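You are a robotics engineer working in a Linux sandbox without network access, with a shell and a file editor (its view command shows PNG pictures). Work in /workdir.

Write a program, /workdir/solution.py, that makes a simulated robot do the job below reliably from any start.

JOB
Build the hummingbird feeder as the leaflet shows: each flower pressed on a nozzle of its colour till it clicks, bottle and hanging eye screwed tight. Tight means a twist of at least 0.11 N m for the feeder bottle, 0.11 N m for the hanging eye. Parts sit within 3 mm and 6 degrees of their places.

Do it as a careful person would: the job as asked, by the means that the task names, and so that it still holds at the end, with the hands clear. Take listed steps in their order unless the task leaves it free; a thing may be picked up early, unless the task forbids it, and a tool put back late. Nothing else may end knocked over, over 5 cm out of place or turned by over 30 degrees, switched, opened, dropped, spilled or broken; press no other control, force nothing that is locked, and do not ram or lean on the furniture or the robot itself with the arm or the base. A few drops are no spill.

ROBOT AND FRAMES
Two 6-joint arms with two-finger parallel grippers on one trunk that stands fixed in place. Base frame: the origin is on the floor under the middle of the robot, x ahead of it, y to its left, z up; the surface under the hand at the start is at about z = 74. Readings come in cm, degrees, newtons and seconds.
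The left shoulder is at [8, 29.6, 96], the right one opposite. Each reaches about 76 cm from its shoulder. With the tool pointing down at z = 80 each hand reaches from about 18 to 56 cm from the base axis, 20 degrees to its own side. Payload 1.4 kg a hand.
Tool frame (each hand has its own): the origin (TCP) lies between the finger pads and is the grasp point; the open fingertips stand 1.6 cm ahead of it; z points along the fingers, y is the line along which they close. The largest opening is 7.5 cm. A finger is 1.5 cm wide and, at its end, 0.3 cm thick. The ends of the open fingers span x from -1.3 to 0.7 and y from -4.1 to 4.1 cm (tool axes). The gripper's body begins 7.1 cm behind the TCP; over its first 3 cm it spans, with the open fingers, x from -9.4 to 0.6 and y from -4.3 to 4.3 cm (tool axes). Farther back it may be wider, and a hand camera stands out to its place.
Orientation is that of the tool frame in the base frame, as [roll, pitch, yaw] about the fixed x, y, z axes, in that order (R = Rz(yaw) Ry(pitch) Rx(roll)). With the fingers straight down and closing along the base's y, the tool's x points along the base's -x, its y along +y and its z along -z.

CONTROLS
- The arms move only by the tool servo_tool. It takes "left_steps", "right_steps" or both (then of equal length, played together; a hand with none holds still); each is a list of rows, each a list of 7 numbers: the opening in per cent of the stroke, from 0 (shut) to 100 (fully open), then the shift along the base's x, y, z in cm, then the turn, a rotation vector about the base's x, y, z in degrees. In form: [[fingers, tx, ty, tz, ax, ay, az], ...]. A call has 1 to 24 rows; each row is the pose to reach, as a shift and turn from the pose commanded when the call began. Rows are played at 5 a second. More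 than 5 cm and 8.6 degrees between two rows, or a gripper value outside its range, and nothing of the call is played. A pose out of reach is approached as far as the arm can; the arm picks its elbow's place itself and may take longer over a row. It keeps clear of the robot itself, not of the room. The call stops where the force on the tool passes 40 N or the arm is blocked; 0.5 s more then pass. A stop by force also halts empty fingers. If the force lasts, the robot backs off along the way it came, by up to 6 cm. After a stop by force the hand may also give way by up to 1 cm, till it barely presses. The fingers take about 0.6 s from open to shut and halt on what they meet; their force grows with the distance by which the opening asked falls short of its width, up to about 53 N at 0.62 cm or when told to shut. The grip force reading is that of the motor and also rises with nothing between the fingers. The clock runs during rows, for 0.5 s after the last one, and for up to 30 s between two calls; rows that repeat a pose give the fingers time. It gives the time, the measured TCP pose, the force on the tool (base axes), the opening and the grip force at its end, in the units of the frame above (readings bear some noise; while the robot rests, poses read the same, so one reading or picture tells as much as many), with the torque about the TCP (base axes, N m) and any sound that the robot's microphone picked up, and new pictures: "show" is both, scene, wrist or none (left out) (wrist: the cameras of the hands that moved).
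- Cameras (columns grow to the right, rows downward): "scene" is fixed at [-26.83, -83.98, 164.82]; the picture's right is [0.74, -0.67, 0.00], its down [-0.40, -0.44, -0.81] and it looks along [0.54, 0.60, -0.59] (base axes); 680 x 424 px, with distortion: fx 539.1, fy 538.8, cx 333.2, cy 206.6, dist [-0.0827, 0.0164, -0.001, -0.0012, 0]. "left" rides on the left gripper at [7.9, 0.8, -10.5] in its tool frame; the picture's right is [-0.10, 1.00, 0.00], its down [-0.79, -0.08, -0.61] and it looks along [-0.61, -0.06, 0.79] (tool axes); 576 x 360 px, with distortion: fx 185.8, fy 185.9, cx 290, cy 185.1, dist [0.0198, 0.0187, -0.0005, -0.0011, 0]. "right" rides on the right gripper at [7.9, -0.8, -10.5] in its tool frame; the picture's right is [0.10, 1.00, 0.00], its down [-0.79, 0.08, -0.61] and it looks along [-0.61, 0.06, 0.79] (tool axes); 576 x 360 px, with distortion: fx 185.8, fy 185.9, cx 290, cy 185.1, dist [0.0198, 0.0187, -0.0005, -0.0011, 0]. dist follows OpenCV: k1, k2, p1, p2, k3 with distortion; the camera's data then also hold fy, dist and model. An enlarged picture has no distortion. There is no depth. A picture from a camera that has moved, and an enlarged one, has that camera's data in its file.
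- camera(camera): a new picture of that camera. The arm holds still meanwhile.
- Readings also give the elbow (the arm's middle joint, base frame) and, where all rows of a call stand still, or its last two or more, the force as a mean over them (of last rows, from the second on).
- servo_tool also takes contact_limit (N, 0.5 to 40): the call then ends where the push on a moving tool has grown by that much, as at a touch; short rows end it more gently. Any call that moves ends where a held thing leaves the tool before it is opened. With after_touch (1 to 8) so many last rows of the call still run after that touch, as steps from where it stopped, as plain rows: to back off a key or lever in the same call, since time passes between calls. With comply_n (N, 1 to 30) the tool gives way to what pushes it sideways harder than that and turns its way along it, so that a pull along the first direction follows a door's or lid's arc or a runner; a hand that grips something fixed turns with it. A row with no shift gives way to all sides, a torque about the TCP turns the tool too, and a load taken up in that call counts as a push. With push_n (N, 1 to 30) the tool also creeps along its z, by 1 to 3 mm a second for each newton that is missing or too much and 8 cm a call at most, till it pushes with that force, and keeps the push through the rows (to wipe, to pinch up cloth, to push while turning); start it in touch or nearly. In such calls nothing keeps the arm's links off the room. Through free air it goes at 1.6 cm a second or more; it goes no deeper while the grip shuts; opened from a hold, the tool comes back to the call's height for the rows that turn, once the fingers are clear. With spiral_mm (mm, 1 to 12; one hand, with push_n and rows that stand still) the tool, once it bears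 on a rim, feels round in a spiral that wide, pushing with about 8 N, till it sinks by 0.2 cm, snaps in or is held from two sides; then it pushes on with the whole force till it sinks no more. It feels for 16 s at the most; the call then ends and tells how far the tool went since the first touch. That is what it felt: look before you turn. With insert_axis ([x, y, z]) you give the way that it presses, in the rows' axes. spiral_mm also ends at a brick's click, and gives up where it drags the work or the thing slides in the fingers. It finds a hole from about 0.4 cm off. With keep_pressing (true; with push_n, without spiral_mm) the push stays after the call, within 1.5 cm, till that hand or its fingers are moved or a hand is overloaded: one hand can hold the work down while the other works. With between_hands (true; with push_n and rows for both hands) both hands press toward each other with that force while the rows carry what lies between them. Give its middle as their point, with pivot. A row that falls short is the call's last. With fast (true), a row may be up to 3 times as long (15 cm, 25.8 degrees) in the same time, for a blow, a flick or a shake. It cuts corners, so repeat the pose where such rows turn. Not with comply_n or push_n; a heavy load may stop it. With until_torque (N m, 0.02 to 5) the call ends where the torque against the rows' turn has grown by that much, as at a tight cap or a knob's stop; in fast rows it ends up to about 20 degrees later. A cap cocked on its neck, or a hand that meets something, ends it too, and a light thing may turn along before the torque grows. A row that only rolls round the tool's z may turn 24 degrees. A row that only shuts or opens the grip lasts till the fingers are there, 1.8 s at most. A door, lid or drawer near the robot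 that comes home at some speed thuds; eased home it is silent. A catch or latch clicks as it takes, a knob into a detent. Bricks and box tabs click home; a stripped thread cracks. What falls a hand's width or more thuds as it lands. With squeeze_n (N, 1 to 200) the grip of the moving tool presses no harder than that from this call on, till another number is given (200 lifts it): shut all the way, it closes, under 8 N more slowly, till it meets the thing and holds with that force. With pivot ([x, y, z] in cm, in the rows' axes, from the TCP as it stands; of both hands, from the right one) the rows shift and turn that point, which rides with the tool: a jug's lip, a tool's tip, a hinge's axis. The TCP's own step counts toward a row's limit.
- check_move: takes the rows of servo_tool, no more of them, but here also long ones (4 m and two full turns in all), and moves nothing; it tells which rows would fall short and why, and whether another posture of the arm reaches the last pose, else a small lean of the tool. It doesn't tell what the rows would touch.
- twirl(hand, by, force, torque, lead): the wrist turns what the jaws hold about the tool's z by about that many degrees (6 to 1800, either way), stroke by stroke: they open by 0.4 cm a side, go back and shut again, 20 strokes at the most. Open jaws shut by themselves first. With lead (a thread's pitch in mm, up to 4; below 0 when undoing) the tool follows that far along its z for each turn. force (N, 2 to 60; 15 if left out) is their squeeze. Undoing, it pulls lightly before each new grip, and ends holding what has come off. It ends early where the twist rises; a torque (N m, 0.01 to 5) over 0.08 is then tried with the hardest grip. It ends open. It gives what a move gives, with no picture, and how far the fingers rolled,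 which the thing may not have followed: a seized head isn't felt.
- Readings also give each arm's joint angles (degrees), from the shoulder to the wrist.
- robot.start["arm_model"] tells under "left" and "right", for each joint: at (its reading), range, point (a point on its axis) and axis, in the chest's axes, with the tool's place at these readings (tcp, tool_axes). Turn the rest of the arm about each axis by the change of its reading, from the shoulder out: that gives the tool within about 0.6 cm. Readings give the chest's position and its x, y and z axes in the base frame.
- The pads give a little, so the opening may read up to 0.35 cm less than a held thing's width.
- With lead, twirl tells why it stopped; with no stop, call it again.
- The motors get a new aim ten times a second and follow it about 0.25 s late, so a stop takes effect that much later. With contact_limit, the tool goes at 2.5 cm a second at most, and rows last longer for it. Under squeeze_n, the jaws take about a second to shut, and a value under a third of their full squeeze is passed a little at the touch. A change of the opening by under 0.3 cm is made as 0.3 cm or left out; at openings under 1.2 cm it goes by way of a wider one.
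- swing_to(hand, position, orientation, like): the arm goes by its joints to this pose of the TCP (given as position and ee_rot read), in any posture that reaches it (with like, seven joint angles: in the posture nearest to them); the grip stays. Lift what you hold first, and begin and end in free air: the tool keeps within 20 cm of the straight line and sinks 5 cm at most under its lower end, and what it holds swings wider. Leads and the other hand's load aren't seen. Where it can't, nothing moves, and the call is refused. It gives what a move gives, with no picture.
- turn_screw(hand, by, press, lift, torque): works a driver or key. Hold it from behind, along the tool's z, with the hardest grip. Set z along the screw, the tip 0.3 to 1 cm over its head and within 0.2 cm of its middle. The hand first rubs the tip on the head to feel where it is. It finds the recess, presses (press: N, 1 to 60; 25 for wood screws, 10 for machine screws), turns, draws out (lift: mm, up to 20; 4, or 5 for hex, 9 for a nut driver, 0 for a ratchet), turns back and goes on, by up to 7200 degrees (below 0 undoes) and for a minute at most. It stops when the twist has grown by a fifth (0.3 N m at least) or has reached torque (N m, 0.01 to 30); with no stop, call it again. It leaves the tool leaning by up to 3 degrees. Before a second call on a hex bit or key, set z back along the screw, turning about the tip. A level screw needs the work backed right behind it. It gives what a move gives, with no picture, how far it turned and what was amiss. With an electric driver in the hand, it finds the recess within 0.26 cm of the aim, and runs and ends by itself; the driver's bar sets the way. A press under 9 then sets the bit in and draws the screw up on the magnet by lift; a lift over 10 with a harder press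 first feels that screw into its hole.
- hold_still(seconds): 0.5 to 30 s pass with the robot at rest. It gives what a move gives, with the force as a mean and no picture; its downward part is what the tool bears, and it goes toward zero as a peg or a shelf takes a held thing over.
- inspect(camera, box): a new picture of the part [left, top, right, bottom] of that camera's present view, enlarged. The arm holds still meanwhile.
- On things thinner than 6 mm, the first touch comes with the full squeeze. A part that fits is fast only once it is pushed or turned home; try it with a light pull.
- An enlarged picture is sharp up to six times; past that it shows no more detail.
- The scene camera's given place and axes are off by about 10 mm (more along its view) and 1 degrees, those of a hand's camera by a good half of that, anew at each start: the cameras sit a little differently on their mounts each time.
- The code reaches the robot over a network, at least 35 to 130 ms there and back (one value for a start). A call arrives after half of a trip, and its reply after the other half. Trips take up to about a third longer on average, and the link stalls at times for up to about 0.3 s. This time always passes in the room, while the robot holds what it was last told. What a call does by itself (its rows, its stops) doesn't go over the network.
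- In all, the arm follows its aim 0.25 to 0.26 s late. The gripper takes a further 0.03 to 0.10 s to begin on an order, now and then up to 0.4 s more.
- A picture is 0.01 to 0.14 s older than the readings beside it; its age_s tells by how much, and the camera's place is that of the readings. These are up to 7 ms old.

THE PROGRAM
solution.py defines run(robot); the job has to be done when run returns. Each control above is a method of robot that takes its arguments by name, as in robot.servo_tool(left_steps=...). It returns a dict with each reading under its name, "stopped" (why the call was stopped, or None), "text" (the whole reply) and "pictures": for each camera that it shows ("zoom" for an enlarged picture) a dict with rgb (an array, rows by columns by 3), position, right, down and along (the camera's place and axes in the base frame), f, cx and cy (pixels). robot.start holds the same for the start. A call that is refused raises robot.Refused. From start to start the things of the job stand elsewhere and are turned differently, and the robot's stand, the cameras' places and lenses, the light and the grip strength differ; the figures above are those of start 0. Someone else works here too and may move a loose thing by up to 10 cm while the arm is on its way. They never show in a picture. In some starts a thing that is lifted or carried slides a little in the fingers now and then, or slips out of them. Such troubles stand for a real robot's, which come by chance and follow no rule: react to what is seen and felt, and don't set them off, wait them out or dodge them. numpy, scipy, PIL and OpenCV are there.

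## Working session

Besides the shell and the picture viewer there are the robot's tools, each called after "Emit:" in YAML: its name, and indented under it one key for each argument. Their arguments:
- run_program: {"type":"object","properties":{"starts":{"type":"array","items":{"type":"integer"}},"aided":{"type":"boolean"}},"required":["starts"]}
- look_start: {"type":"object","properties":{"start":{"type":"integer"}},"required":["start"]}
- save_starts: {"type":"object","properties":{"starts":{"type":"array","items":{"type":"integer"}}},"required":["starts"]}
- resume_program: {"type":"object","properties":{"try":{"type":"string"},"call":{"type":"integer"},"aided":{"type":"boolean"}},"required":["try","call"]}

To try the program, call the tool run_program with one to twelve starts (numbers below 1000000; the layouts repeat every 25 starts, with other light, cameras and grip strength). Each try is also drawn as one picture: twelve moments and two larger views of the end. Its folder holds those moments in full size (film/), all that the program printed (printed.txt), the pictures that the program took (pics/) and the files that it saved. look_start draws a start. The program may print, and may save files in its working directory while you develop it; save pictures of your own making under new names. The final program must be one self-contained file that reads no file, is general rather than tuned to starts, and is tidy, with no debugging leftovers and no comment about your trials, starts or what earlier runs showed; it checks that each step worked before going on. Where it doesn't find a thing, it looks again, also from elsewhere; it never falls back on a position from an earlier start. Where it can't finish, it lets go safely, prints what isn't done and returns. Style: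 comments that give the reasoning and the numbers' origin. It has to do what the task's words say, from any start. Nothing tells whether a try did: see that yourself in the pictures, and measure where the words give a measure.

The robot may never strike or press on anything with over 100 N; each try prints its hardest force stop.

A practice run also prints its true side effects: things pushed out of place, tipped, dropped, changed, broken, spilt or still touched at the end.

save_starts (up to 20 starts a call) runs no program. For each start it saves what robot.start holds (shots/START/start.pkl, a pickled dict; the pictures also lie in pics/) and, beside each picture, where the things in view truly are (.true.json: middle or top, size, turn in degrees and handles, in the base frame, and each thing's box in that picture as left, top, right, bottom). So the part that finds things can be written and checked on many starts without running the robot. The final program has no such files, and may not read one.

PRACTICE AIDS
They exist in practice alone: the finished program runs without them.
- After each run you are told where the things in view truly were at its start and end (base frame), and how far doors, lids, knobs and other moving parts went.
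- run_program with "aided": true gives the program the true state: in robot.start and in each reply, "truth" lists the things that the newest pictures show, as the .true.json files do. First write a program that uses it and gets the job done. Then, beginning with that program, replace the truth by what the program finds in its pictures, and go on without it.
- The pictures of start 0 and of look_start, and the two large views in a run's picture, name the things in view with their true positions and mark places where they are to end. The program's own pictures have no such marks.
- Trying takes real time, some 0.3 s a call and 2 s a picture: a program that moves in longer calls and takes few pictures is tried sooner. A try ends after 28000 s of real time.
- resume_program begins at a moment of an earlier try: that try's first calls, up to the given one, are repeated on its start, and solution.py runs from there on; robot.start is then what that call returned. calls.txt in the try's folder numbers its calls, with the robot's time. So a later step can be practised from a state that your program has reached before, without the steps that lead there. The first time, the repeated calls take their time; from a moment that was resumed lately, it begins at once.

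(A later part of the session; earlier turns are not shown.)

```bash
cd /workdir; cat src/50_arm.py
```

```text
# -------------------------------------------------------------------- arms

FULL_GAP = 7.5
EMPTY_GAP = 0.35  # half of the thinnest place that is gripped, the eye's ring
# N m per radian, from the force readings against the joints' lag behind their commands.
JOINT_STIFFNESS = np.array([80, 80, 80, 10, 10, 10])
# What may be wrong in an arm's readings, as (usual value, deviation): the joints' zeros, the
# seat of its foot, the seat of the gripper, sag under its own weight, and a rest that changes
# with the posture. Together they make the 2 to 6 degrees that the readings are said to be off.
ARM_ERRORS = np.array([(0, 2.2)] * 6
                      + [(0, .8), (0, .8), (0, .6), (-.4, 1), (-1.3, 1), (0, 1)]
                      + [(.1, .15), (0, .15), (-.35, .15), (0, .5), (-.3, .5), (0, .5)]
                      + [(.3, .4), (.3, .4), (.5, .6), (.4, .5)]
                      + [(0, .1)] * 3 + [(0, .25)] * 3)
# The play in the gears, as the hand's camera shows it: yaw and shoulder trail their readings by this much.
BACKLASH = np.array([.15, .055, 0, 0, 0, 0])
# How far friction usually holds each joint behind its command, from the readings of free moves.
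SLACK = np.array([.3, .85, .42, .38, .28, .35])
# The soft arm swings on after a sudden halt, so the last row of a fine move is split in these shares.
EASING = (.55, .82, .95)


class Arm:
    """One arm: where its tool truly is, and moves that allow for the joints' friction.

    A joint comes to rest behind its command by its `slack`, in the `way` it last moved, so that
    much is added to every command. Rows are relative to the last command, which cannot be read
    and is lost at a stop; so each move through free air corrects both `command` and `slack`.
    """

    def __init__(self, robot, beliefs, side):
        self.robot, self.beliefs, self.side = robot, beliefs, side
        self.own = beliefs.add(ARM_ERRORS[:, 1], ARM_ERRORS[:, 0])
        self.foot = pose(arm_foot(side) - 6 * UP)
        self.way, self.lag = np.zeros(6), Beliefs()
        self.command_error, self.slack_error = self.lag.add([.4] * 3 + [.8] * 3), self.lag.add([.22] * 6)
        self.opening, self.held = FULL_GAP, None
        self.home = False  # whether the held part is, or may be, fast on the feeder
        self.refuge = None  # the place in free air from which the tool has gone straight into close quarters
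        self.command = self.aim = self.q = self.joints_read(robot.start)
        self.gap, self.twist = robot.start[side + '_finger_gap'], 0.0
        mount = inverse(forward(side, self.q)) @ picture_pose(robot.start['pictures'][side])
        self.camera = Camera(beliefs, side, self, mount, 0.5, 0.6)

    def joints_read(self, reply):
        turn = Rotation.from_euler('xyz', reply[self.side + '_ee_rot'], degrees=True).as_matrix()
        return joints_for(self.side, pose(reply[self.side + '_position'], turn))

    def read(self, reply, ways=0):
        """Take in a reply; `ways` are the signs of those joints' last moves that took up all play."""
        q = self.joints_read(reply)
        q = np.clip(np.where(ways, q - ways, self.q), q - BACKLASH, q + BACKLASH)
        moved = length(q - self.q)
        keep = np.exp(-moved / 30) * (0.85 if moved > 0.2 else 1)
        self.beliefs.fade(self.own[22:], keep, (1 - keep ** 2) * np.diag(ARM_ERRORS[22:, 1] ** 2))
        # The last centimetre or two of reach that the readings show may not be there in truth.
        stretch = 0.06 * (min(q[2], 55) - min(self.q[2], 55)) * rz(q[0])[:, 0]
        self.beliefs.fade(self.own[22:25], 1, np.outer(stretch, stretch))
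        # Sag and friction change with the load on the joints.
        keep = np.exp(-moved / 60)
        self.lag.fade(self.slack_error, keep, (1 - keep ** 2) * 0.22 ** 2 * np.eye(6))
        self.lag.fade(self.command_error, 1, (0.0015 * moved + 0.025) ** 2 * np.eye(6))
        self.q, self.gap, self.twist = q, reply[self.side + '_finger_gap'], reply[self.side + '_torque'][2]
        self.home = self.home or 'snap' in (reply.get('heard') or '')

    @property
    def slack(self):
        return np.clip(SLACK + self.lag.x[self.slack_error], 0.05, 1.6)

    def numbers(self):
        return self.own

    def pose(self, x=None, q=None):
        """The true pose of the tool at the joint readings q."""
        errors, q = (self.beliefs.x if x is None else x)[self.own], self.q if q is None else q
        places, tool = skeleton(self.side, q)
        levers = (apply(tool, [-4, 0, -9.5]) - places) @ rz(q[0]) / 30
        q = q + errors[:6] + np.r_[0, errors[18:22] * [*levers[:3, 0], -levers[3, 1]], 0]
        T = self.foot @ pose(errors[6:9], rot(errors[9:12])) @ inverse(self.foot) @ forward(self.side, q)
        return nudged(T @ pose(errors[12:15], rot(errors[15:18])), errors[22:])

    @property
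    def place(self):
        return self.pose()[:3, 3]

    def joints(self, T, rounds=2):
        """The joint readings at which the tool truly has the pose T.

        High up, the wrist cannot pitch far enough; the tool then leans out a little, to keep its place.
        """
        q, lean = joints_for(self.side, T), 0
        for _ in range(rounds):
            q = joints_for(self.side, T @ inverse(self.pose(q=q)) @ forward(self.side, q))
        while q[3] > JOINT_HIGH[3] and lean < 8:
            T, lean = nudged(T, np.r_[0, 0, 0, -rz(q[0])[:, 1]]), lean + 1
            q = joints_for(self.side, T @ inverse(self.pose(q=q)) @ forward(self.side, q))
        return q

    def bearing(self, point):
        return heading(point[:2] - self.foot[:2, 3])

    def distance(self, point):
        return length(point[..., :2] - self.foot[:2, 3])

    def bodies(self, with_links):
        solids = [(finger_solids(self.gap) + [PALM], self.pose())]
        if with_links:
            T = self.pose()
            chain = [self.foot[:3, 3] - 3 * UP, *skeleton(self.side, self.q)[0], apply(T, [-4.4, 0, -10])]
            links = [rod(a, b, 4.5) for a, b in zip(chain, chain[1:])]
            solids.append((links + [rod(apply(T, [0, 0, -12]), apply(T, CAMERA_PLACE), 1.8)], np.eye(4)))
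        return solids

    def send(self, poses, ways=0, **options):
        """Play commanded poses as rows, in as many calls as it takes."""
        for first in range(0, len(poses), 24):
            start, batch = forward(self.side, self.command), poses[first:first + 24]
            rows = [[100 * self.opening / FULL_GAP, *change_between(start, T).tolist()] for T in batch]
            try:
                reply = self.robot.servo_tool(**{self.side + '_steps': rows}, **options)
            except self.robot.Refused as refusal:
                self.aim = self.q
                raise Trouble(f'a move of the {self.side} hand was refused: {refusal}') from refusal
            self.read(reply, ways)
            self.command = joints_for(self.side, batch[-1])
            if reply['stopped'] or 'out of reach' in reply['text']:
                self.lag.fade(self.command_error, 1, np.eye(6))
            if reply['stopped']:
                self.command, self.aim, self.way = self.q, self.q, np.zeros(6)
                raise Trouble(f'the {self.side} hand was stopped: {reply["stopped"]}')
            if self.held is not None and self.gap < EMPTY_GAP:
                thing, self.held, self.aim = self.held, None, self.q
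                thing.lose()
                raise Trouble(f'the {thing.name} has left the {self.side} hand')

    def follow(self, path, pace=3.5, push=None, eased=False, fast=False):
        """Go through the joint angles in `path`, at most `pace` cm and 7 degrees a row.

        `push` is the force in N with which the tool shall bear down meanwhile; it is 0 for a
        move that may end in a touch and None for one through free air.
        """
        poses, command, run = [forward(self.side, self.command)], self.command, np.zeros(6)
        for q in path:
            way = np.where(np.abs(q - self.aim) > 0.1, np.sign(q - self.aim), self.way)
            run = run * (way == self.way) + np.abs(q - self.aim)
            aim = np.clip(q + way * self.slack + self.strain(q, push), JOINT_LOW - 3, JOINT_HIGH + 1)
            poses += self.rows_between(command, aim, pace, 20 if fast else 7)
            command, self.aim, self.way = aim, q, way
        ways = self.way * (run > 0.5)
        end = [nudged(poses[-2], share * change_between(*poses[-2:])) for share in EASING if eased] + [poses[-1]] * 2
        self.send(poses[1:-1] + end, ways, **({'fast': True} if fast else {}))
        if push is None:
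            self.learn_lag(ways)
            self.aim = self.q

    def learn_lag(self, ways):
        """Correct the command and the slack of the joints that moved by where the tool has come to rest."""
        here, command = forward(self.side, self.q), forward(self.side, self.command)
        J = slopes(lambda q: change_between(here, forward(self.side, q)), self.q)
        effect = np.c_[np.eye(6), -J * ways]
        # Even the same move ends 1 mm and 0.15 degrees a joint apart; a joint at rest is anywhere in its slack.
        noise = np.diag([.1] * 3 + [.05] * 3) ** 2 + (J * np.where(ways, .15, 1.5 * self.slack) ** 2) @ J.T
        self.lag.weigh(effect, change_between(command, forward(self.side, self.q + ways * self.slack)), noise)
        self.command = joints_for(self.side, nudged(command, self.lag.x[self.command_error]))
        self.lag.x[self.command_error] = 0

    def strain(self, q, push):
        """How far each joint's command must lead for a force straight down at the TCP."""
        if not push:
            return 0
        levers = slopes(lambda q: forward(self.side, q)[2, 3], q) * np.degrees(0.01)
        return np.degrees(-push * levers / JOINT_STIFFNESS)

    def rows_between(self, a, b, pace, turn=7):
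        count = 1
        while True:
            poses = [forward(self.side, q) for q in np.linspace(a, b, count + 1)]
            steps = np.array([change_between(A, B) for A, B in zip(poses, poses[1:])])
            excess = max(length(steps[:, :3]).max() / pace, length(steps[:, 3:]).max() / turn)
            if excess <= 1:
                return poses[1:]
            count = int(count * excess) + 1

    def line(self, T):
        """Joint readings along the straight way to T."""
        start = self.pose(q=self.aim)
        change = change_between(start, T)
        count = int(1 + max(length(change[:3]) / 2, length(change[3:]) / 10))
        return [self.joints(nudged(start, change * (k + 1) / count)) for k in range(count)]

    def slide(self, T, pace=1.0, push=None, eased=False):
        self.follow(self.line(T), pace, push, eased)

    def settle(self, T, onward, tolerance=0.12):
        """Come to T with every joint's slack taken up in the way it must move next, along `onward`."""
        for _ in range(4):
            q = self.joints(T)
            way = np.where(self.joints(shifted(T, onward)) >= q, 1, -1)
            self.follow([q - 0.7 * way, q], 1.5, eased=True)
            miss = self.place - T[:3, 3]
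            if length(np.cross(miss, unit(onward))) < tolerance and length(miss) < 2.5 * tolerance:
                break

    def descend(self, T, pace=1.0):
        """Go straight to T, where the tool may touch something; what it falls short by is asked for once more."""
        way = unit(T[:3, 3] - self.place)
        self.slide(T, pace, 0, eased=True)
        short = (T[:3, 3] - self.place) @ way
        if short > 0.25:
            self.slide(shifted(T, way * min(short, 0.6)), pace, 0, eased=True)

    def relax(self):
        """Stop pressing on whatever the tool touches."""
        self.follow([self.q], push=0)

    def withdraw(self):
        self.slide(pose(self.refuge, self.pose()[:3, :3]), 1.5)
        self.refuge = None

    def grip(self, opening, **options):
        self.opening = float(np.clip(opening, 0, FULL_GAP))
        self.send([forward(self.side, self.command)] * 3, **options)
```

```bash
cd /workdir; cat src/60_bench.py src/65_survey.py
```

```text
# ------------------------------------------------- looking and finding room

# About how many cm the hand moves for a degree of each joint.
JOINT_SWEEP = np.array([.8, .7, .55, .4, .3, .2])
# The leaflet stands at the far side of the table, no nearer than this, and leans back by 1 in 2.
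LEAFLET_X = 70
# The room to keep on the way from table, platform, things and leaflet. Over the table it is more
# than the small parts are high, in case one has been moved unseen.
WAY_ROOM = np.array([4.5, 2, 2, 0])
# The share of an outline that must lie on edges. A part that is elsewhere gets a quarter at most; one
# that is there gets two thirds or more, but in the shadow of hand or hood only about a half.
CLEAR, FAINT = 0.55, 0.36


class Bench:
    """The robot at its table: what it believes, how it looks, and how it gets about."""

    def __init__(self, robot):
        self.robot, self.beliefs = robot, Beliefs()
        self.left, self.right = self.arms = [Arm(robot, self.beliefs, side) for side in SIDE]
        self.scene = Camera(self.beliefs, 'scene', None, picture_pose(robot.start['pictures']['scene']), 1.2, 1.0)
        self.lenses = {camera.name: View(robot.start['pictures'][camera.name], camera)
                       for camera in (self.scene, self.left.camera, self.right.camera)}
        parts = [BASIN, COVER, HOOD, BOTTLE, CUP, EYE] + [YELLOW_FLOWER] * 3 + [WHITE_FLOWER] * 3
        self.things = [Thing(self.beliefs, part) for part in parts]
        self.basin, self.cover, self.hood, self.bottle, self.cup, self.eye, *self.flowers = self.things
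        self.dish = Thing(self.beliefs, DISH)
        self.things.append(self.dish)
        self.random = np.random.default_rng(0)

    def other(self, arm):
        return self.right if arm is self.left else self.left

    def family(self, thing):
        """A thing with all that it rests on and all that rests on those, the lowest one first."""
        root = [t for t in [thing] + thing.carriers() if isinstance(t, Thing)][-1]
        return [root] + [t for t in self.things if root in t.carriers()]

    def lens(self, camera):
        """The camera's plain view as it would be now, for working out what it would show."""
        view = self.lenses[camera.name]
        view.T = camera.pose()
        return view

    def picture(self, camera, points=None):
        """A new picture, enlarged to the given points if there are any."""
        if points is None:
            return View(self.robot.camera(camera=camera.name)['pictures'][camera.name], camera)
        lens = self.lens(camera)
        pixels = np.clip(lens.pixels(points), 0, lens.size)
        # Beyond 6 times, or 32 pixels to the cm, there is no more detail than the shapes have.
        least = max(1 / 6, lens.scale(np.mean(points, 0)) / 32)
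        half = lens.size / 2 * np.clip(((np.ptp(pixels, axis=0) + 12) / lens.size).max(), least, 1)
        middle = np.clip((pixels.min(0) + pixels.max(0)) / 2, half, lens.size - half)
        box = np.r_[middle - half, middle + half].astype(int).tolist()
        return View(self.robot.inspect(camera=camera.name, box=box)['pictures']['zoom'], camera)

    def bodies(self, camera, without=()):
        """All that may stand before or behind a thing in that camera's pictures."""
        bodies = [(thing.part.solids, thing.pose()) for thing in self.things if thing.known and thing not in without]
        for arm in self.arms:
            bodies += arm.bodies(with_links=arm is not camera.parent)
        return bodies + [([PLATFORM], np.eye(4))]

    def match(self, view, thing, seen=None):
        """Fit a thing's outline in a view, within what is believed of both."""
        view.T = view.camera.pose()
        effect, doubt = self.beliefs.doubt(thing, view.camera, thing.about)
        # No single picture is trusted beyond 0.2 mm and a sixth of a pixel, or 0.3 % in depth.
        ray = thing.middle - view.place
        doubt[:3, :3] += np.eye(3) * (0.02 + 0.16 / view.scale(thing.middle)) ** 2 + np.outer(ray, ray) * 0.003 ** 2
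        doubt[3:, 3:] += np.eye(3) * 0.2 ** 2
        others = self.bodies(view.camera, [thing])
        return effect, Fit(view, thing.part.solids, thing.about, thing.pose(), doubt, others, seen)

    def measure(self, view, thing, shaded=False):
        """Learn from a thing's outline in a view; false if it is not there."""
        effect, fit = self.match(view, thing)
        shaded = shaded or thing.parent in self.arms or (fit.count > 120 and len(self.family(thing)) > 1)
        if fit.quality < (FAINT if shaded else CLEAR) or fit.surprise > 5.5:
            return False
        self.beliefs.learn(effect, fit)
        return True

    def measure_all(self, view, things):
        """Measure those things that the view takes in, large ones first; returns those seen."""
        things = [t for t in things if t.known and t.tracked and view.shows(view.pixels(t.middle), -3 * view.scale(t.middle))]
        things.sort(key=lambda t: -t.part.radius * view.scale(t.middle))
        seen = [thing for thing in things if self.measure(view, thing)]
        if self.cover in things and self.cover.parent is self.basin and self.turn_cover(view):
            self.measure(view, self.cover)
        return seen

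    def turn_cover(self, view):
        """Set the cover's believed turn by the colours of its nozzles and flowers; true if it was wrong.

        The outline alone fits every 60 degrees, with yellow and white exchanged.
        """
        riders, points, colours = [flower for flower in self.flowers if flower.parent is self.cover], [], []
        for k in range(6):
            place, colour = nozzle_place(k), (YELLOW, WHITE)[k % 2]
            taken = any(length((flower.local()[:3, 3] - place)[:2]) < 2 for flower in riders)
            points += [place + circle(radius, 2.0 * taken, 8) for radius in (0.8, 1.35)] + [place[None] @ rz(30).T]
            colours += [colour] * 8 + [colour if taken else RED] * 8 + [RED]
        turns = np.arange(0, 360, 5)
        points = np.vstack([apply(self.cover.pose() @ pose(R=rz(turn)), np.vstack(points)) for turn in turns])
        pixels, view.T = view.pixels(points), view.camera.pose()
        before = cast(self.bodies(view.camera, [self.cover, *riders]), view.place, unit(points - view.place))[0]
        free = (view.shows(pixels) & (before > length(points - view.place))).reshape(len(turns), -1)
        if free.mean() < 0.45:
            return False
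        seen, expected = sample(view.tints, pixels.reshape(len(turns), -1, 2))[..., :2], TINT[colours, :2]
        fits = np.array([unit((tints[ok] - tints[ok].mean(0)).ravel()) @ unit((expected[ok] - expected[ok].mean(0)).ravel())
                         for tints, ok in zip(seen, free)])
        if fits.max() < max(0.6, fits[[-1, 0, 1]].max() + 0.12):
            return False
        self.cover.put(self.basin, self.cover.local() @ pose(R=rz(turns[fits.argmax()])), [.08, .08, .05, .3, .3, 4])
        return True

    def look(self, camera, thing):
        """Measure a thing in a picture that is enlarged to it; false if it is not there."""
        view = self.picture(camera, apply(thing.pose(), thing.about + 1.15 * (thing.part.skin - thing.about)))
        return self.measure(view, thing, thing.part.colour == WHITE and camera is not self.scene)

    def find_fingers(self, arm):
        """The camera sits up to a cm off its given place: fit it to the fingers that it sees."""
        hand = Node(self.beliefs, arm, np.eye(4), np.zeros(6))
        seen = 0
        for opening in (FULL_GAP, 2.5):
            arm.grip(opening)
            view = self.picture(arm.camera, apply(arm.pose(), grid([-3, 1.5], [-opening / 2 - 2.5, opening / 2 + 2.5], [-2, 2])))
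            effect, doubt = self.beliefs.doubt(hand, arm.camera, hand.about)
            doubt += np.diag([0.02] * 3 + [0.1] * 3) ** 2
            fit = Fit(view, finger_solids(arm.gap), hand.about, arm.pose(), doubt, [([PALM], arm.pose())])
            if fit.quality > CLEAR:
                self.beliefs.learn(effect, fit)
                seen += 1
        return seen == 2

    def obstacles(self, arm, ignore=()):
        """(pose inverse, bulk cylinders) of all that this arm and its load must not touch.

        What is on the feeder counts even while the feeder is searched for, as it is likely to be near.
        """
        return [(inverse(t.pose()), t.part.bulk) for t in self.things
                if t.found and t not in ignore and arm not in t.carriers()]

    def load(self, arm):
        """Points on all that the arm carries, in its tool frame."""
        back = inverse(arm.pose())
        return np.vstack([np.zeros((0, 3))] + [apply(back @ t.pose(), t.part.skin) for t in self.things if arm in t.carriers()])

    def room(self, arm, T, obstacles, points=np.zeros((0, 3))):
        """How far hand, forearm and more points of the tool frame are from the table, the
        platform, the obstacles and the leaflet."""
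        elbow, pitch = skeleton(arm.side, joints_for(arm.side, T))[0][1:3]
        radii = np.r_[HAND_BALLS[:, 3], np.full(7, 4.0), np.zeros(len(points))]
        points = np.vstack([apply(T, HAND_BALLS[:, :3]), np.linspace(elbow, pitch, 7), apply(T, points)])
        height = points[:, 2] - TABLE_Z
        plate = np.maximum(PLATFORM.corners.min(0) - points, points - PLATFORM.corners.max(0))
        gaps = np.array([height, length(np.maximum(plate, 0)) - 0.5, LEAFLET_X + 0.5 * height - points[:, 0]])
        return np.insert((gaps - radii).min(1), 2, distance_to(obstacles, points, radii))

    def route(self, arm, T, wanted):
        """Joint readings on a way to T that keeps the `wanted` room, or None.

        Where the straight way is barred, trees grow from both ends till they meet (RRT-connect).
        """
        obstacles = self.obstacles(arm)
        points = np.vstack([self.load(arm)] + [finger_points(gap) for gap in (arm.gap, arm.opening or arm.gap)])
        start, goal, ends = arm.q, arm.joints(T), [arm.pose(), T]
        rooms = [self.room(arm, end, obstacles, points) for end in ends]

        def free(q):
            # Near either end, the need grows from the room that this end has.
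            here = arm.pose(q=q)
            needs = [room - 0.3 + 0.25 * length(here[:3, 3] - end[:3, 3]) for room, end in zip(rooms, ends)]
            return (self.room(arm, here, obstacles, points) >= np.min([wanted, *needs], 0)).all()

        def steps(a, b):
            return np.linspace(a, b, int(2 + length((b - a) * JOINT_SWEEP) / 1.5))[1:]

        def grow(tree, target):
            way = min(tree, key=lambda way: length((way[-1] - target) * JOINT_SWEEP))
            for k, q in enumerate(itertools.takewhile(free, steps(way[-1], target))):
                way = way + [q]
                if k % 3 == 2:
                    tree.append(way)
            return way

        trees, halfway = [[[start]], [[goal]]], forward(arm.side, (start + goal) / 2)
        arches = [goal] + [joints_for(arm.side, shifted(halfway, rise * UP)) for rise in (3, 6, 10, 15)]
        for k in range(300):
            anywhere = start + self.random.random() * (goal - start) + self.random.normal(size=6) * min(3 + k, 25)
            first = grow(trees[k % 2], np.clip(arches[k] if k < len(arches) else anywhere, JOINT_LOW + 1, JOINT_HIGH - 1))
            second = grow(trees[1 - k % 2], first[-1])
            if np.allclose(first[-1], second[-1]):
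                way = (first + second[::-1])[::-1 if k % 2 else 1]
                for _ in range(40 if k else 0):
                    i, j = sorted(self.random.integers(len(way), size=2))
                    cut = list(steps(way[i], way[j]))
                    if len(cut) < j - i and all(map(free, cut)):
                        way[i + 1:j + 1] = cut
                return way[2:-1:2] + [goal] if k else [goal]
        return None

    def travel(self, arm, T):
        way = self.route(arm, T, WAY_ROOM) or self.route(arm, T, WAY_ROOM / 2)
        if way is None:
            raise Trouble(f'there is no free way for the {arm.side} hand')
        arm.refuge, back = None, way[-2::-1] + [arm.q]
        arm.follow(way)
        if length(arm.place - T[:3, 3]) > 2:
            arm.follow(back, push=0)
            raise Trouble(f'the {arm.side} hand did not get where it should')

    def park(self, arm):
        """Out to the side, clear of the other arm and of the scene camera's view."""
        T = pose([16, 55 * SIDE[arm.side], 99], hand_axes(70 * SIDE[arm.side]))
        if length(arm.place - T[:3, 3]) > 3:
            self.travel(arm, T)

    def take_turn(self, arm):
        """Only one arm at a time works over the table."""
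        self.park(self.other(arm))


def distance_to(obstacles, points, radii=0.0):
    least = np.inf
    for back, bulk in obstacles:
        local = apply(back, points)
        out = length(local[:, :2])[:, None] - bulk[:, 0]
        over = np.maximum(bulk[:, 1] - local[:, 2:], local[:, 2:] - bulk[:, 2])
        gaps = np.hypot(np.maximum(out, 0), np.maximum(over, 0)) + np.minimum(np.maximum(out, over), 0)
        least = min(least, (gaps.min(1) - radii).min())
    return least


# ------------------------------------------------------- finding the parts

# Six overlapping patches of the table, each enough for one enlarged picture.
PATCHES = [grid([x - 19, x + 19], [y - 23, y + 23], [TABLE_Z]) for x in (35, 65) for y in (-39, 0, 39)]
# Places from which a hand looks over the table: bearing from the arm's foot (counted outwards),
# distance, height and tilt. The first three take in all that the arm can reach.
LOOKOUTS = [(-40, 36, 97, 5), (-5, 42, 99, 15), (25, 34, 97, 0),
            (-25, 46, 90, 10), (10, 46, 90, 10), (-60, 42, 97, 0), (0, 26, 95, -10), (-15, 56, 90, 25)]


class Survey(Bench):

    def missing(self):
        return [thing for thing in self.things if not thing.found and thing is not self.dish]

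    def search(self, view, wanted, heaped):
        """Search a view for things of one kind, either on the open table or `heaped` on and against
        other things; returns those that were found."""
        part, found = wanted[0].part, []
        for place in blobs(view, part, apply(wanted[0].rests[-1], part.middle)[2])[:10]:
            # A patch belongs to the thing that was right there, else to one that is missing, else
            # to the nearest one, which someone may have moved by 10 cm.
            claims = {t: length((t.middle - place)[:2]) if t.found else 3.5 for t in wanted if t not in found}
            thing = min(claims, key=claims.get, default=None)
            if thing is None or claims[thing] > 14 or view.scale(place) < (6 if part is EYE else 3.3):
                continue
            family, ray = self.family(thing), unit(place - view.place)
            others, obstacles = self.bodies(view.camera, family), self.obstacles(None, family)
            (distance,), (colour,), _ = cast(others, view.place, ray[None])
            crowded = colour != GROUND or distance_to(obstacles, place[None]) < 0.5
            if crowded != heaped or colour in (UNKNOWN, DARK) or colour == part.colour != RED:
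                continue
            lift = heaped * max(0, view.place[2] + distance * ray[2] - TABLE_Z) * UP
            riders = [(t.part.solids, inverse(thing.pose()) @ t.pose()) for t in family[1:]]
            score, T, rest = max((sighting(view, part, shifted(rest, lift), place, others, riders, 10 if heaped else 2)
                                  for rest in thing.rests), key=lambda sighted: sighted[0])
            # The feeder is like nothing else, but its flowers may have turned with it.
            if score > LEAST_SCORE[part] - 0.3 * bool(riders) - 0.1 * heaped:
                self.adopt(view, thing, T, rest)
                found.append(thing)
        return found

    def adopt(self, view, thing, T, rest):
        """Believe that a thing is where the view seems to show it at T, in a rest unless it may lean on another thing."""
        upright = abs(rest[2, 2]) > 0.99
        rested = pose(R=rz(heading(T[:3, 0] * rest[0, 0] if upright else T[:3, 2]))) @ rest
        middle = apply(rested, thing.about)
        rested = shifted(rested, view.at_height(view.pixels(apply(T, thing.about)), middle[2]) - middle)
        family = self.family(thing)
        if len(family) == 1 and distance_to(self.obstacles(None, family), apply(rested, thing.part.skin)) < 0.5:
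            thing.put(None, rested, [10, 10, 1, 10, 10, 20])
        else:
            thing.put(None, rested, on_table(10, 20, upright))
            thing.rests = [min(RESTS[thing.part], key=lambda other: abs(other[2, 2] - rest[2, 2]))]
        effect, fit = self.match(view, thing, T)
        if fit.count:
            self.beliefs.learn(effect, fit)

    def update(self, view, heaped=False):
        """Measure all that a view shows, and search it for what is missing or has been moved."""
        seen = self.measure_all(view, self.things)
        if heaped and self.cover.parent is self.basin:
            self.turn_cover(view)
        for part in LEAST_SCORE:
            loose = self.missing() if heaped else [t for t in self.things if t.parent is None and t not in seen]
            wanted = [thing for thing in loose if thing.part is part]
            if wanted:
                view.T = view.camera.pose()
                seen += self.search(view, wanted, heaped)

    def sweep(self, camera, only_missing=True, heaped=False):
        """Go over the table with a camera: one plain picture, then patch by patch."""
        if camera is not self.scene:
            self.update(self.picture(camera), heaped)
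        for patch in PATCHES:
            lens = self.lens(camera)
            if (self.missing() or not only_missing) and lens.shows(lens.pixels(patch.mean(0))):
                self.update(self.picture(camera, patch), heaped)

    def look_out(self, arm, lookout):
        """Take the hand to a lookout; false if the feeder is in the way there."""
        bearing, distance, z, tilt = lookout
        bearing *= SIDE[arm.side]
        T = pose(arm.foot[:3, 3] * [1, 1, 0] + rz(bearing) @ [distance, 0, z], hand_axes(bearing, tilt))
        if self.room(arm, T, self.obstacles(arm), finger_points(FULL_GAP))[2] < 3:
            return False
        self.take_turn(arm)
        self.travel(arm, T)
        return True

    def survey(self):
        """Find all parts, and with their help the errors of arms and cameras."""
        for arm in self.arms:
            self.park(arm)
        self.sweep(self.scene, only_missing=False)
        for arm in self.arms[::-1]:
            fingers_seen = False
            for lookout in LOOKOUTS[:3]:
                self.look_out(arm, lookout)
                fingers_seen = fingers_seen or self.find_fingers(arm)
                self.update(self.picture(arm.camera))
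            if not fingers_seen:
                raise Trouble(f'the {arm.side} camera does not show its fingers')
        self.hunt()

    def hunt(self):
        """Look from more and more places until no part is missing; at last also on top of other things."""
        arms = sorted(self.arms, key=lambda arm: -arm.place[0])
        for lookouts, heaped in ((LOOKOUTS[:3], False), (LOOKOUTS[3:], False), (LOOKOUTS, True)):
            for arm in arms:
                for lookout in lookouts:
                    if self.missing() and self.look_out(arm, lookout):
                        self.sweep(arm.camera, heaped=heaped)
                        self.sweep(self.scene, heaped=heaped)
            for thing in self.missing():
                thing.rests = RESTS[thing.part]
        if self.missing():
            raise Trouble(f'the {self.missing()[0].name} is nowhere to be seen')
```

```bash
cd /workdir; cat src/70_handling.py
```

```text
# ------------------------------------------------------ picking and placing

# The middle of the pads' tips in the tool frame.
PAD_TIP = np.array([-0.15, 0, 1.52])
# Beyond these tilts the palm (negative) or the camera (positive) meets the table.
TILTS = (0, 10, -10, 20, -20, 30, -30, 38, -38, 44, 48, 52)
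# Where a part is taken when it stands, lies or is upside down: height on its axis, width there,
# how far the tips go past that point, and how far above it the hand waits and looks.
FLOWER_GRIPS = [(1.78, 3.11, .8, 3.2), (1.78, 3.11, .8, 3.6), (.4, 1.8, .8, 3.2)]
GRIPS = {BASIN: [(4.4, 3.18, 1.3, 3.8)], COVER: [(1.3, 4.5, .65, 3.2)], HOOD: [(2.85, 2.7, .65, 3.2)],
         CUP: [(1.3, 4.4, .8, 3.2), (.95, 4.4, .9, 4.2), (.6, 4.4, .8, 3.2)],
         YELLOW_FLOWER: FLOWER_GRIPS, WHITE_FLOWER: FLOWER_GRIPS,
         BOTTLE: [(9.9, 5.6, 1.2, 3.6), (8.5, 5.6, .9, 4.9)], EYE: [(2.69, .82, .9, 2.8), (.55, 2.45, .6, 3.2)]}
# Squeeze in N: firm, as the parts are rigid and are pressed or twisted in the same grip.
SQUEEZE = 40
# How high the gripped place stands above the table on a part that lies.
LYING_TOPS = {BOTTLE: 5.62, EYE: 2.5, CUP: 4.46, YELLOW_FLOWER: 3.0, WHITE_FLOWER: 3.0}
# How far a held thing may shift and turn in the fingers on one way.
SLIDE = np.array([.15, .05, .15, 1.5, 2.5, 1.5])
# Tilts and rolls for a thing that is too far off for a grasp. The arm reaches furthest with the hand
# almost level, and then the hand has to lie on its side to keep the camera off the table.
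LEVEL_HAND, STEEP_HAND = ((67, 64, 60), (90, -90)), ((20, 30, 40, 50), (0, 90, -90))
# A petal is pinched with the tips this far from the flower's axis and this high over its foot: the lower
# finger just meets the tube, and comes up under the petal before the upper one can push it off.
PETAL_PINCH, PETAL_HEIGHT = 0.3, 1.5
# The first opening keeps that finger off the table. Small steps and a soft squeeze do not flick the flower away.
PETAL_OPENINGS, PETAL_SQUEEZE = (1.9, 1.55, 1.2, .87, .54), 7
# A push in N that is sure to keep a touch, in spite of the joints' friction.
LIGHT_PUSH = 2.5
# The feeder is built where the right hand can still turn the eye on its top, and both hands
# reach its nozzles. The basin's perch and a finger's room make the radius that is kept clear.
SITE_RADIUS = 11.5


class Grasp:
    """The fingers closing along `across` on a thing, tilted about that line from pointing `down`."""

    def __init__(self, thing, grip, down, across, tilt):
        height, self.width, depth, self.rise = grip
        point, down = apply(thing.pose(), height * UP), unit(down - across * (across @ down))
        R = rot(-tilt * across) @ np.c_[np.cross(across, down), across, down]
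        self.thing, self.point, self.opening = thing, height * UP, min(FULL_GAP, self.width + 1.5)
        self.held = inverse(pose(point - R @ (PAD_TIP - depth * UP), R)) @ thing.pose()
        # The tilt that the tool has when it holds the thing upright.
        self.slant = np.degrees(np.arctan2(-self.held[0, 2], -self.held[2, 2]))

    @property
    def T(self):
        return self.thing.pose() @ inverse(self.held)


def grasps(thing, tilts=TILTS):
    """The ways to take a thing as it stands or lies."""
    T, part = thing.pose(), thing.part
    axis = T[:3, 2]
    if abs(axis[2]) > 0.8:
        # A flower sits firmly with one petal on one pad and two on the other; the eye by its flats.
        step = {72: 36, 180: 180}.get(part.period, 15)
        grip, down = GRIPS[part][0 if axis[2] > 0 else -1], -axis * np.sign(axis[2])
        lines = [T[:3, :3] @ rz(turn)[:, 0] for turn in range(0, 360, step)]
    else:
        leans = range(-30, 31, 10) if part is BOTTLE else [0]
        grip, down = GRIPS[part][:2][-1], -UP
        lines = [sign * rot(axis * lean) @ unit(np.cross(UP, axis)) for lean in leans for sign in (1, -1)]
    return [Grasp(thing, grip, down, across, tilt) for across in lines for tilt in tilts]


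def backed_off(T, rise):
    """The tool drawn back, half along its fingers and half upwards, by about `rise` in height."""
    way = UP - T[:3, 2]
    return shifted(T, way * rise / max(way[2], 1.5))


def lowest_tip(R):
    """The way from the TCP to the lowest edge of the shut fingertips, for the tool axes R."""
    corners = finger_points(0)
    corners = corners[corners[:, 2] > 1.5] @ R.T
    return corners[corners[:, 2] < corners[:, 2].min() + 0.1].mean(0)


def stretched_hands(bearing, tilts, rolls):
    return [hand_axes(bearing + swing, tilt) @ rz(roll) for swing in range(-24, 25, 8) for tilt in tilts for roll in rolls]


def steady_rests(part):
    """The ways in which a part is set down, the best first; the eye is too shaky on its foot or its ring's edge."""
    return RESTS[part][-1:] if part is EYE else RESTS[part]


def spun(T, step=15):
    return [T @ pose(R=rz(spin)) for spin in range(0, 360, step)]


class Goal:
    """Where a thing shall go: any of some `seats` in the frame of its host (None for the table).

    It is clear of the host at `clear` above its seat. `slants` is the range of Grasp.slant that will do.
    """

    def __init__(self, host, seats, clear=0.5, slants=(-180, 180)):
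        self.host, self.seats, self.clear, self.slants = host, seats, clear, slants

    def pose(self, seat, height=0.0):
        return shifted(seat if self.host is None else self.host.pose() @ seat, height * UP)


class Handling(Survey):

    def __init__(self, robot):
        super().__init__(robot)
        self.site = None
        # After a failure, chance enters the choices, so that the same thing is not tried again.
        self.whim = 0.0

    def choose(self, arm, options, gaps, most=np.inf):
        """The best (cost, anything) of (tool poses, anything) options, or None.

        The arm must reach all poses of an option with room round hand and forearm. `gaps` lists
        (points of the tool frame, obstacles) that may come closer than that in the first pose.
        """
        rough = []
        for poses, extra in options:
            q = joints_for(arm.side, poses[0])
            if leeway(q) > -6:
                tilt = angle_between(poses[0][:3, 2], -UP)
                rough.append((tilt ** 2 / 60 + 0.04 * abs(q[5]) + 0.05 * abs(q[4]) + self.whim * self.random.random(), poses, extra))
        best, obstacles = None, self.obstacles(arm)
        for cost, poses, extra in sorted(rough, key=lambda option: option[0]):
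            if cost >= most:
                break
            spare = min(leeway(arm.joints(T, 1)) for T in poses)
            cost += 1.5 * max(0, 8 - spare)
            if spare < 2 or cost >= most:
                continue
            body = min(self.room(arm, T, obstacles).min() for T in poses)
            tips = min(distance_to(near, apply(poses[0], points)) for points, near in gaps)
            cost += 15 * max(0, 1.2 - body) + 15 * max(0, 0.8 - tips)
            if body > 0.35 and tips > 0.15 and apply(poses[0], gaps[0][0])[:, 2].min() > TABLE_Z + 0.2 and cost < most:
                best, most = (cost, extra), cost
        return best

    def choose_grasp(self, arm, options, most=np.inf):
        gaps = [(finger_points(options[0].opening), self.obstacles(arm, [options[0].thing]))]
        return self.choose(arm, [([g.T, backed_off(g.T, g.rise)], g) for g in options], gaps, most)

    def choose_seat(self, arm, thing, held, width, goal, most=np.inf):
        """The best (cost, seat) for a thing that has the pose `held` in the tool frame."""
        hosts = self.family(goal.host) if goal.host else []
        gaps = [(finger_points(width + 1.2), self.obstacles(arm, [thing])),
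                (apply(held, thing.part.skin), self.obstacles(arm, [thing] + hosts))]
        options = [([goal.pose(seat, h) @ inverse(held) for h in (0, goal.clear + 1.5)], seat) for seat in goal.seats]
        return self.choose(arm, options, gaps, most)

    def plan(self, thing, goal):
        """The best (arm, grasp) with which a thing can be both taken and brought to a goal, or None."""
        groups = {}
        for grasp in grasps(thing):
            if goal.slants[0] <= grasp.slant <= goal.slants[1]:
                groups.setdefault(round(grasp.slant / 4), []).append(grasp)
        best, most = None, np.inf
        for key in sorted(groups, key=abs):
            for arm in self.arms:
                taking = self.choose_grasp(arm, groups[key], most)
                placing = taking and self.choose_seat(arm, thing, taking[1].held, taking[1].width, goal, most - taking[0])
                if placing:
                    best, most = (arm, taking[1]), taking[0] + placing[0]
        return best

    def see(self, arm, thing):
        """Measure a thing on the table, or the feeder, from the hand that is over it."""
        if not self.look(arm.camera, thing) and not self.measure(self.picture(arm.camera), thing):
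            self.family(thing)[0].lose()
            raise Trouble(f'the {thing.name} is not where it was')

    def see_held(self, arm, share=1.0):
        """Measure how the thing sits in the fingers, allowing for more and more of a slide."""
        for share in (share, 2.5, 5):
            arm.held.unsettle(SLIDE * share)
            if self.look(arm.camera, arm.held):
                return
        raise Trouble(f'the {arm.held.name} does not sit in the {arm.side} hand as it did')

    def close_on(self, arm, grasp):
        """Bring the open fingers round a thing from just above it, and shut them."""
        thing = grasp.thing
        arm.descend(grasp.T)
        if length(arm.place - grasp.T[:3, 3]) > 0.6:
            raise Trouble(f'the fingers met something beside the {thing.name}')
        arm.grip(0, squeeze_n=SQUEEZE)
        if abs(arm.gap - grasp.width + 0.1) > 0.45:
            raise Trouble(f'the fingers closed to {arm.gap} cm on the {thing.name}')
        # Closing centres the thing between the pads, and may rock one that lies.
        held, upright = inverse(arm.pose()) @ thing.pose(), abs(thing.pose()[2, 2]) > 0.8
        held[1, 3] -= apply(held, grasp.point)[1]
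        thing.put(arm, held, [.05, .06, .05, .5, .5, 3] if upright else [.1, .06, .1, 4, 2, 4])
        arm.held = thing

    def hover(self, arm, grasp):
        """Wait with open fingers just above a grasp, and correct it by what the hand's camera shows."""
        self.travel(arm, backed_off(grasp.T, grasp.rise))
        for _ in range(3):
            self.see(arm, grasp.thing)
            hover = backed_off(grasp.T, grasp.rise)
            miss = length(arm.place - hover[:3, 3])
            if miss > 2.5 or min(leeway(arm.joints(T)) for T in (grasp.T, hover)) < -1:
                raise Trouble(f'the {grasp.thing.name} is not where its grasp was planned')
            arm.settle(hover, grasp.T[:3, 3] - hover[:3, 3])
            if miss < 0.5:
                break
        arm.refuge = hover[:3, 3]

    def pick(self, arm, grasp):
        """Take a thing from the table; false if a closer look shows that this grasp will not do."""
        self.take_turn(arm)
        arm.opening = grasp.opening
        # The first look is from above all low parts, as the thing may have been moved meanwhile.
        above = backed_off(grasp.T, grasp.rise + 5)
        if length(arm.place - above[:3, 3]) > 3 and leeway(arm.joints(above)) > 0:
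            self.travel(arm, above)
            if grasp.thing not in self.measure_all(self.picture(arm.camera), self.things):
                self.see(arm, grasp.thing)
            if not self.choose_grasp(arm, [grasp]):
                return False
        self.hover(arm, grasp)
        self.close_on(arm, grasp)
        arm.withdraw()
        self.see_held(arm)
        return True

    def take(self, thing, goal):
        """Get a thing into a hand so that it can be brought to a goal; returns that arm.

        If no grasp suits both ends, the thing is first put down in a better place or position.
        """
        for _ in range(8):
            plan = self.plan(thing, goal)
            if plan is None:
                self.fetch(thing)
            elif self.pick(*plan):
                return plan[0]
        raise Trouble(f'no way is found to take the {thing.name}')

    def holding(self, arm, goal, seat, height):
        """The tool pose that holds the thing `height` above a seat."""
        return goal.pose(seat, height) @ inverse(arm.held.local())

    def carry(self, arm, goal):
        """Carry the held thing to above one of the goal's seats; returns that seat."""
        thing = arm.held
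        choice = self.choose_seat(arm, thing, thing.local(), arm.gap, goal)
        if choice is None:
            raise Trouble(f'the {thing.name} cannot be brought to its place as it is held')
        self.travel(arm, self.holding(arm, goal, choice[1], goal.clear + 1.5))
        return choice[1]

    def let_go(self, arm, thing, host, T, deviation):
        """Take the load off the held thing, believed at T on its host, and open the fingers."""
        thing.put(host, T, deviation)
        arm.held, arm.refuge = None, backed_off(arm.pose(), 3.2)[:3, 3]
        arm.relax()
        arm.grip(arm.gap + 1.2)

    def berths(self, thing, rest):
        """A goal of free places on the table, off the site and within easy reach of a hand."""
        upright, rest = abs(rest[2, 2]) > 0.99, shifted(rest, -apply(rest, thing.about) * [1, 1, 0])
        size = length(apply(rest, thing.part.skin)[:, :2]).max()
        obstacles, spots, seats = self.obstacles(None, [thing]), [], []
        for spot in grid(np.arange(26, 53, 2), np.arange(-46, 47, 2), [0]):
            arm = min(self.arms, key=lambda arm: arm.distance(spot))
            # At about 36 cm from its foot, an arm can tilt its hand furthest to all sides.
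            off, from_site = abs(arm.distance(spot) - 36), length((spot - self.site)[:2])
            room = min(distance_to(obstacles, spot + [[0, 0, TABLE_Z + 1]]), from_site - SITE_RADIUS + 1.5) - size
            if off < (8 if upright else 5) and room > 2:
                cost = 0.1 * length((spot - thing.middle)[:2]) + 0.3 * off + 2 * max(0, 7 - room) + 0.3 * max(0, 28 - from_site)
                spots.append((cost + self.whim * self.random.random() / 2, arm.bearing(spot), spot))
        for _ in range(4):
            if spots:
                _, bearing, spot = min(spots, key=lambda s: s[0])
                spots = [s for s in spots if length(s[2] - spot) > 7]
                # A lying thing can be stood up unless its foot points at the arm.
                for turn in [0] if upright else (180, 140, -140, 100, -100, 70, -70):
                    seats += spun(pose(spot, rz(bearing + turn)) @ rest, 15 if upright else thing.part.period or 20)
        return Goal(None, seats)

    def set_down(self, arm, goal, rest=STANDING):
        """Put the held thing on the table, and see that it stays there."""
        thing = arm.held
        seat = self.carry(arm, goal)
        with contextlib.suppress(Trouble):  # however it sits in the fingers, it has to be put down
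            self.see_held(arm)
        self.measure_all(self.picture(arm.camera), [t for t in self.things if t is not thing])
        arm.settle(self.holding(arm, goal, seat, 1.2), -UP, 0.3)
        # The table's height is known to 3 mm; the soft joints make that a light touch.
        arm.descend(self.holding(arm, goal, seat, -0.2), 0.5)
        seat = shifted(seat, (thing.middle - apply(seat, thing.about)) * [1, 1, 0])
        self.let_go(arm, thing, None, seat, on_table(0.3, 5, abs(rest[2, 2]) > 0.99))
        thing.rests = [rest]
        arm.withdraw()
        if not self.look(arm.camera, thing):
            thing.lose()
            raise Trouble(f'the {thing.name} did not stay where it was set down')

    def fetch(self, thing):
        """Bring a thing into easy reach, as upright as one grasp allows."""
        rests = steady_rests(thing.part)
        for rest in [rest for rest in rests if rest[2, 2] > thing.pose()[2, 2] - 0.1] or rests:
            goal = self.berths(thing, rest)
            plan = self.plan(thing, goal)
            if plan:
                if self.pick(*plan):
                    self.set_down(plan[0], goal, rest)
                return
        standing_flower = thing in self.flowers and thing.pose()[2, 2] > 0.8
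        if not (standing_flower and self.tug(thing)) and not self.drag(thing):
            raise Trouble(f'the {thing.name} is out of reach')

    def pulls(self, thing):
        """(arm, shift) for the free ways on which a thing can be drawn to an arm, the best first."""
        skin, others = apply(thing.pose(), thing.part.skin), self.obstacles(None, [thing])
        arms = sorted(self.arms, key=lambda arm: arm.distance(thing.middle))
        for arm, far, aside in itertools.product(arms, (11, 7, 4), (0, 25, -25, 50, -50)):
            pull = -far * rz(arm.bearing(thing.middle) + aside)[:, 0]
            if min(distance_to(others, skin + pull * share) for share in (0.33, 0.67, 1)) > 0.8:
                yield arm, pull

    def tug(self, flower):
        """Bring a standing flower nearer by the edge of a petal, as it tips over if it is drawn; false if there is no way."""
        petals, gaps = apply(flower.pose(), PETAL_HEIGHT * UP), [(finger_points(PETAL_OPENINGS[0]), self.obstacles(None, [flower]))]
        for arm, pull in self.pulls(flower):
            poses = [pose(petals - PETAL_PINCH * unit(R[:, 2] * [1, 1, 0]) - R @ PAD_TIP, R)
                     for R in stretched_hands(arm.bearing(petals), *LEVEL_HAND)]
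            options = [([shifted(T, way + back) for way in (0, pull / 2, pull) for back in (0, -2.2 * T[:3, 2])], T) for T in poses]
            choice = self.choose(arm, options, gaps)
            if choice:
                self.pinch(arm, flower, choice[1], pull)
                return True
        return False

    def pinch(self, arm, flower, T, pull):
        self.take_turn(arm)
        arm.opening, back, planned = PETAL_OPENINGS[0], -2.2 * T[:3, 2], flower.middle

        def seen_pinch():
            self.see(arm, flower)
            if length(flower.middle - planned) > 2.5:
                raise Trouble(f'the {flower.name} is not where its pinch was planned')
            return shifted(T, flower.middle - planned)

        self.travel(arm, shifted(T, back + 2.5 * UP))
        for _ in range(2):
            arm.settle(shifted(seen_pinch(), back), -back, 0.2)
        arm.refuge = arm.place
        arm.descend(shifted(T, flower.middle - planned + back / 4), 0.5)
        arm.descend(seen_pinch(), 0.3)
        # Until it is set down, the flower may spring out of this grip to anywhere.
        flower.lose()
        for opening in PETAL_OPENINGS[1:]:
            arm.grip(opening, squeeze_n=PETAL_SQUEEZE)
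        if arm.gap < PETAL_OPENINGS[-1] + 0.03:
            raise Trouble(f'the fingers missed the petal of the {flower.name}')
        start, arm.refuge = arm.pose(), arm.refuge + pull
        arm.slide(shifted(start, 1.3 * UP), push=0)
        arm.slide(shifted(start, pull + 1.3 * UP), 1.5)
        arm.descend(shifted(start, pull - 0.1 * UP), 0.4)
        flower.put(None, shifted(flower.pose(), (arm.place - start[:3, 3]) * [1, 1, 0]), on_table(0.7, 10))
        arm.grip(PETAL_OPENINGS[0])
        arm.withdraw()
        self.see(arm, flower)

    def drag(self, thing):
        """Lay the shut fingers on a thing and draw it nearer; false if there is no way."""
        part, T = thing.part, thing.pose()
        lying = abs(T[2, 2]) < 0.8
        top = apply(T, GRIPS[part][1 if lying else 0][0] * UP)
        top[2] = TABLE_Z + LYING_TOPS.get(part, 0) if lying else apply(T, part.skin)[:, 2].max()
        for hand, (arm, pull) in itertools.product((LEVEL_HAND, STEEP_HAND), self.pulls(thing)):
            # The tips press a little beyond the middle, or the friction on the table tips the thing towards the hand.
            poses = [pose(top - 0.5 * unit(pull) - lowest_tip(R), R) for R in stretched_hands(arm.bearing(top), *hand)]
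            options = [([U, backed_off(U, 2.2), shifted(U, pull / 2), shifted(U, pull)], U) for U in poses]
            choice = self.choose(arm, options, [(finger_points(0), self.obstacles(None, [thing]))])
            if choice:
                self.draw(arm, thing, choice[1], pull)
                return True
        return False

    def draw(self, arm, thing, T, pull):
        self.take_turn(arm)
        offset, arm.opening = T[:3, 3] - thing.middle, 2.5
        self.travel(arm, backed_off(T, 3))
        self.see(arm, thing)
        arm.opening = 0
        arm.settle(pose(thing.middle + offset + 1.5 * UP, T[:3, :3]), -UP, 0.3)
        arm.refuge = arm.place + UP
        arm.descend(pose(thing.middle + offset - 0.2 * UP, T[:3, :3]), 0.4)
        start = arm.pose()
        arm.slide(start, 0.5, LIGHT_PUSH)
        arm.slide(shifted(start, pull), 0.8, LIGHT_PUSH)
        moved = shifted(thing.pose(), (arm.place - start[:3, 3]) * [1, 1, 0])
        thing.put(None, moved, on_table(1, 20, abs(moved[2, 2]) > 0.8))
        arm.refuge = arm.place + 3.5 * UP
        arm.relax()
        arm.withdraw()
        arm.grip(2.5)
        self.see(arm, thing)
```

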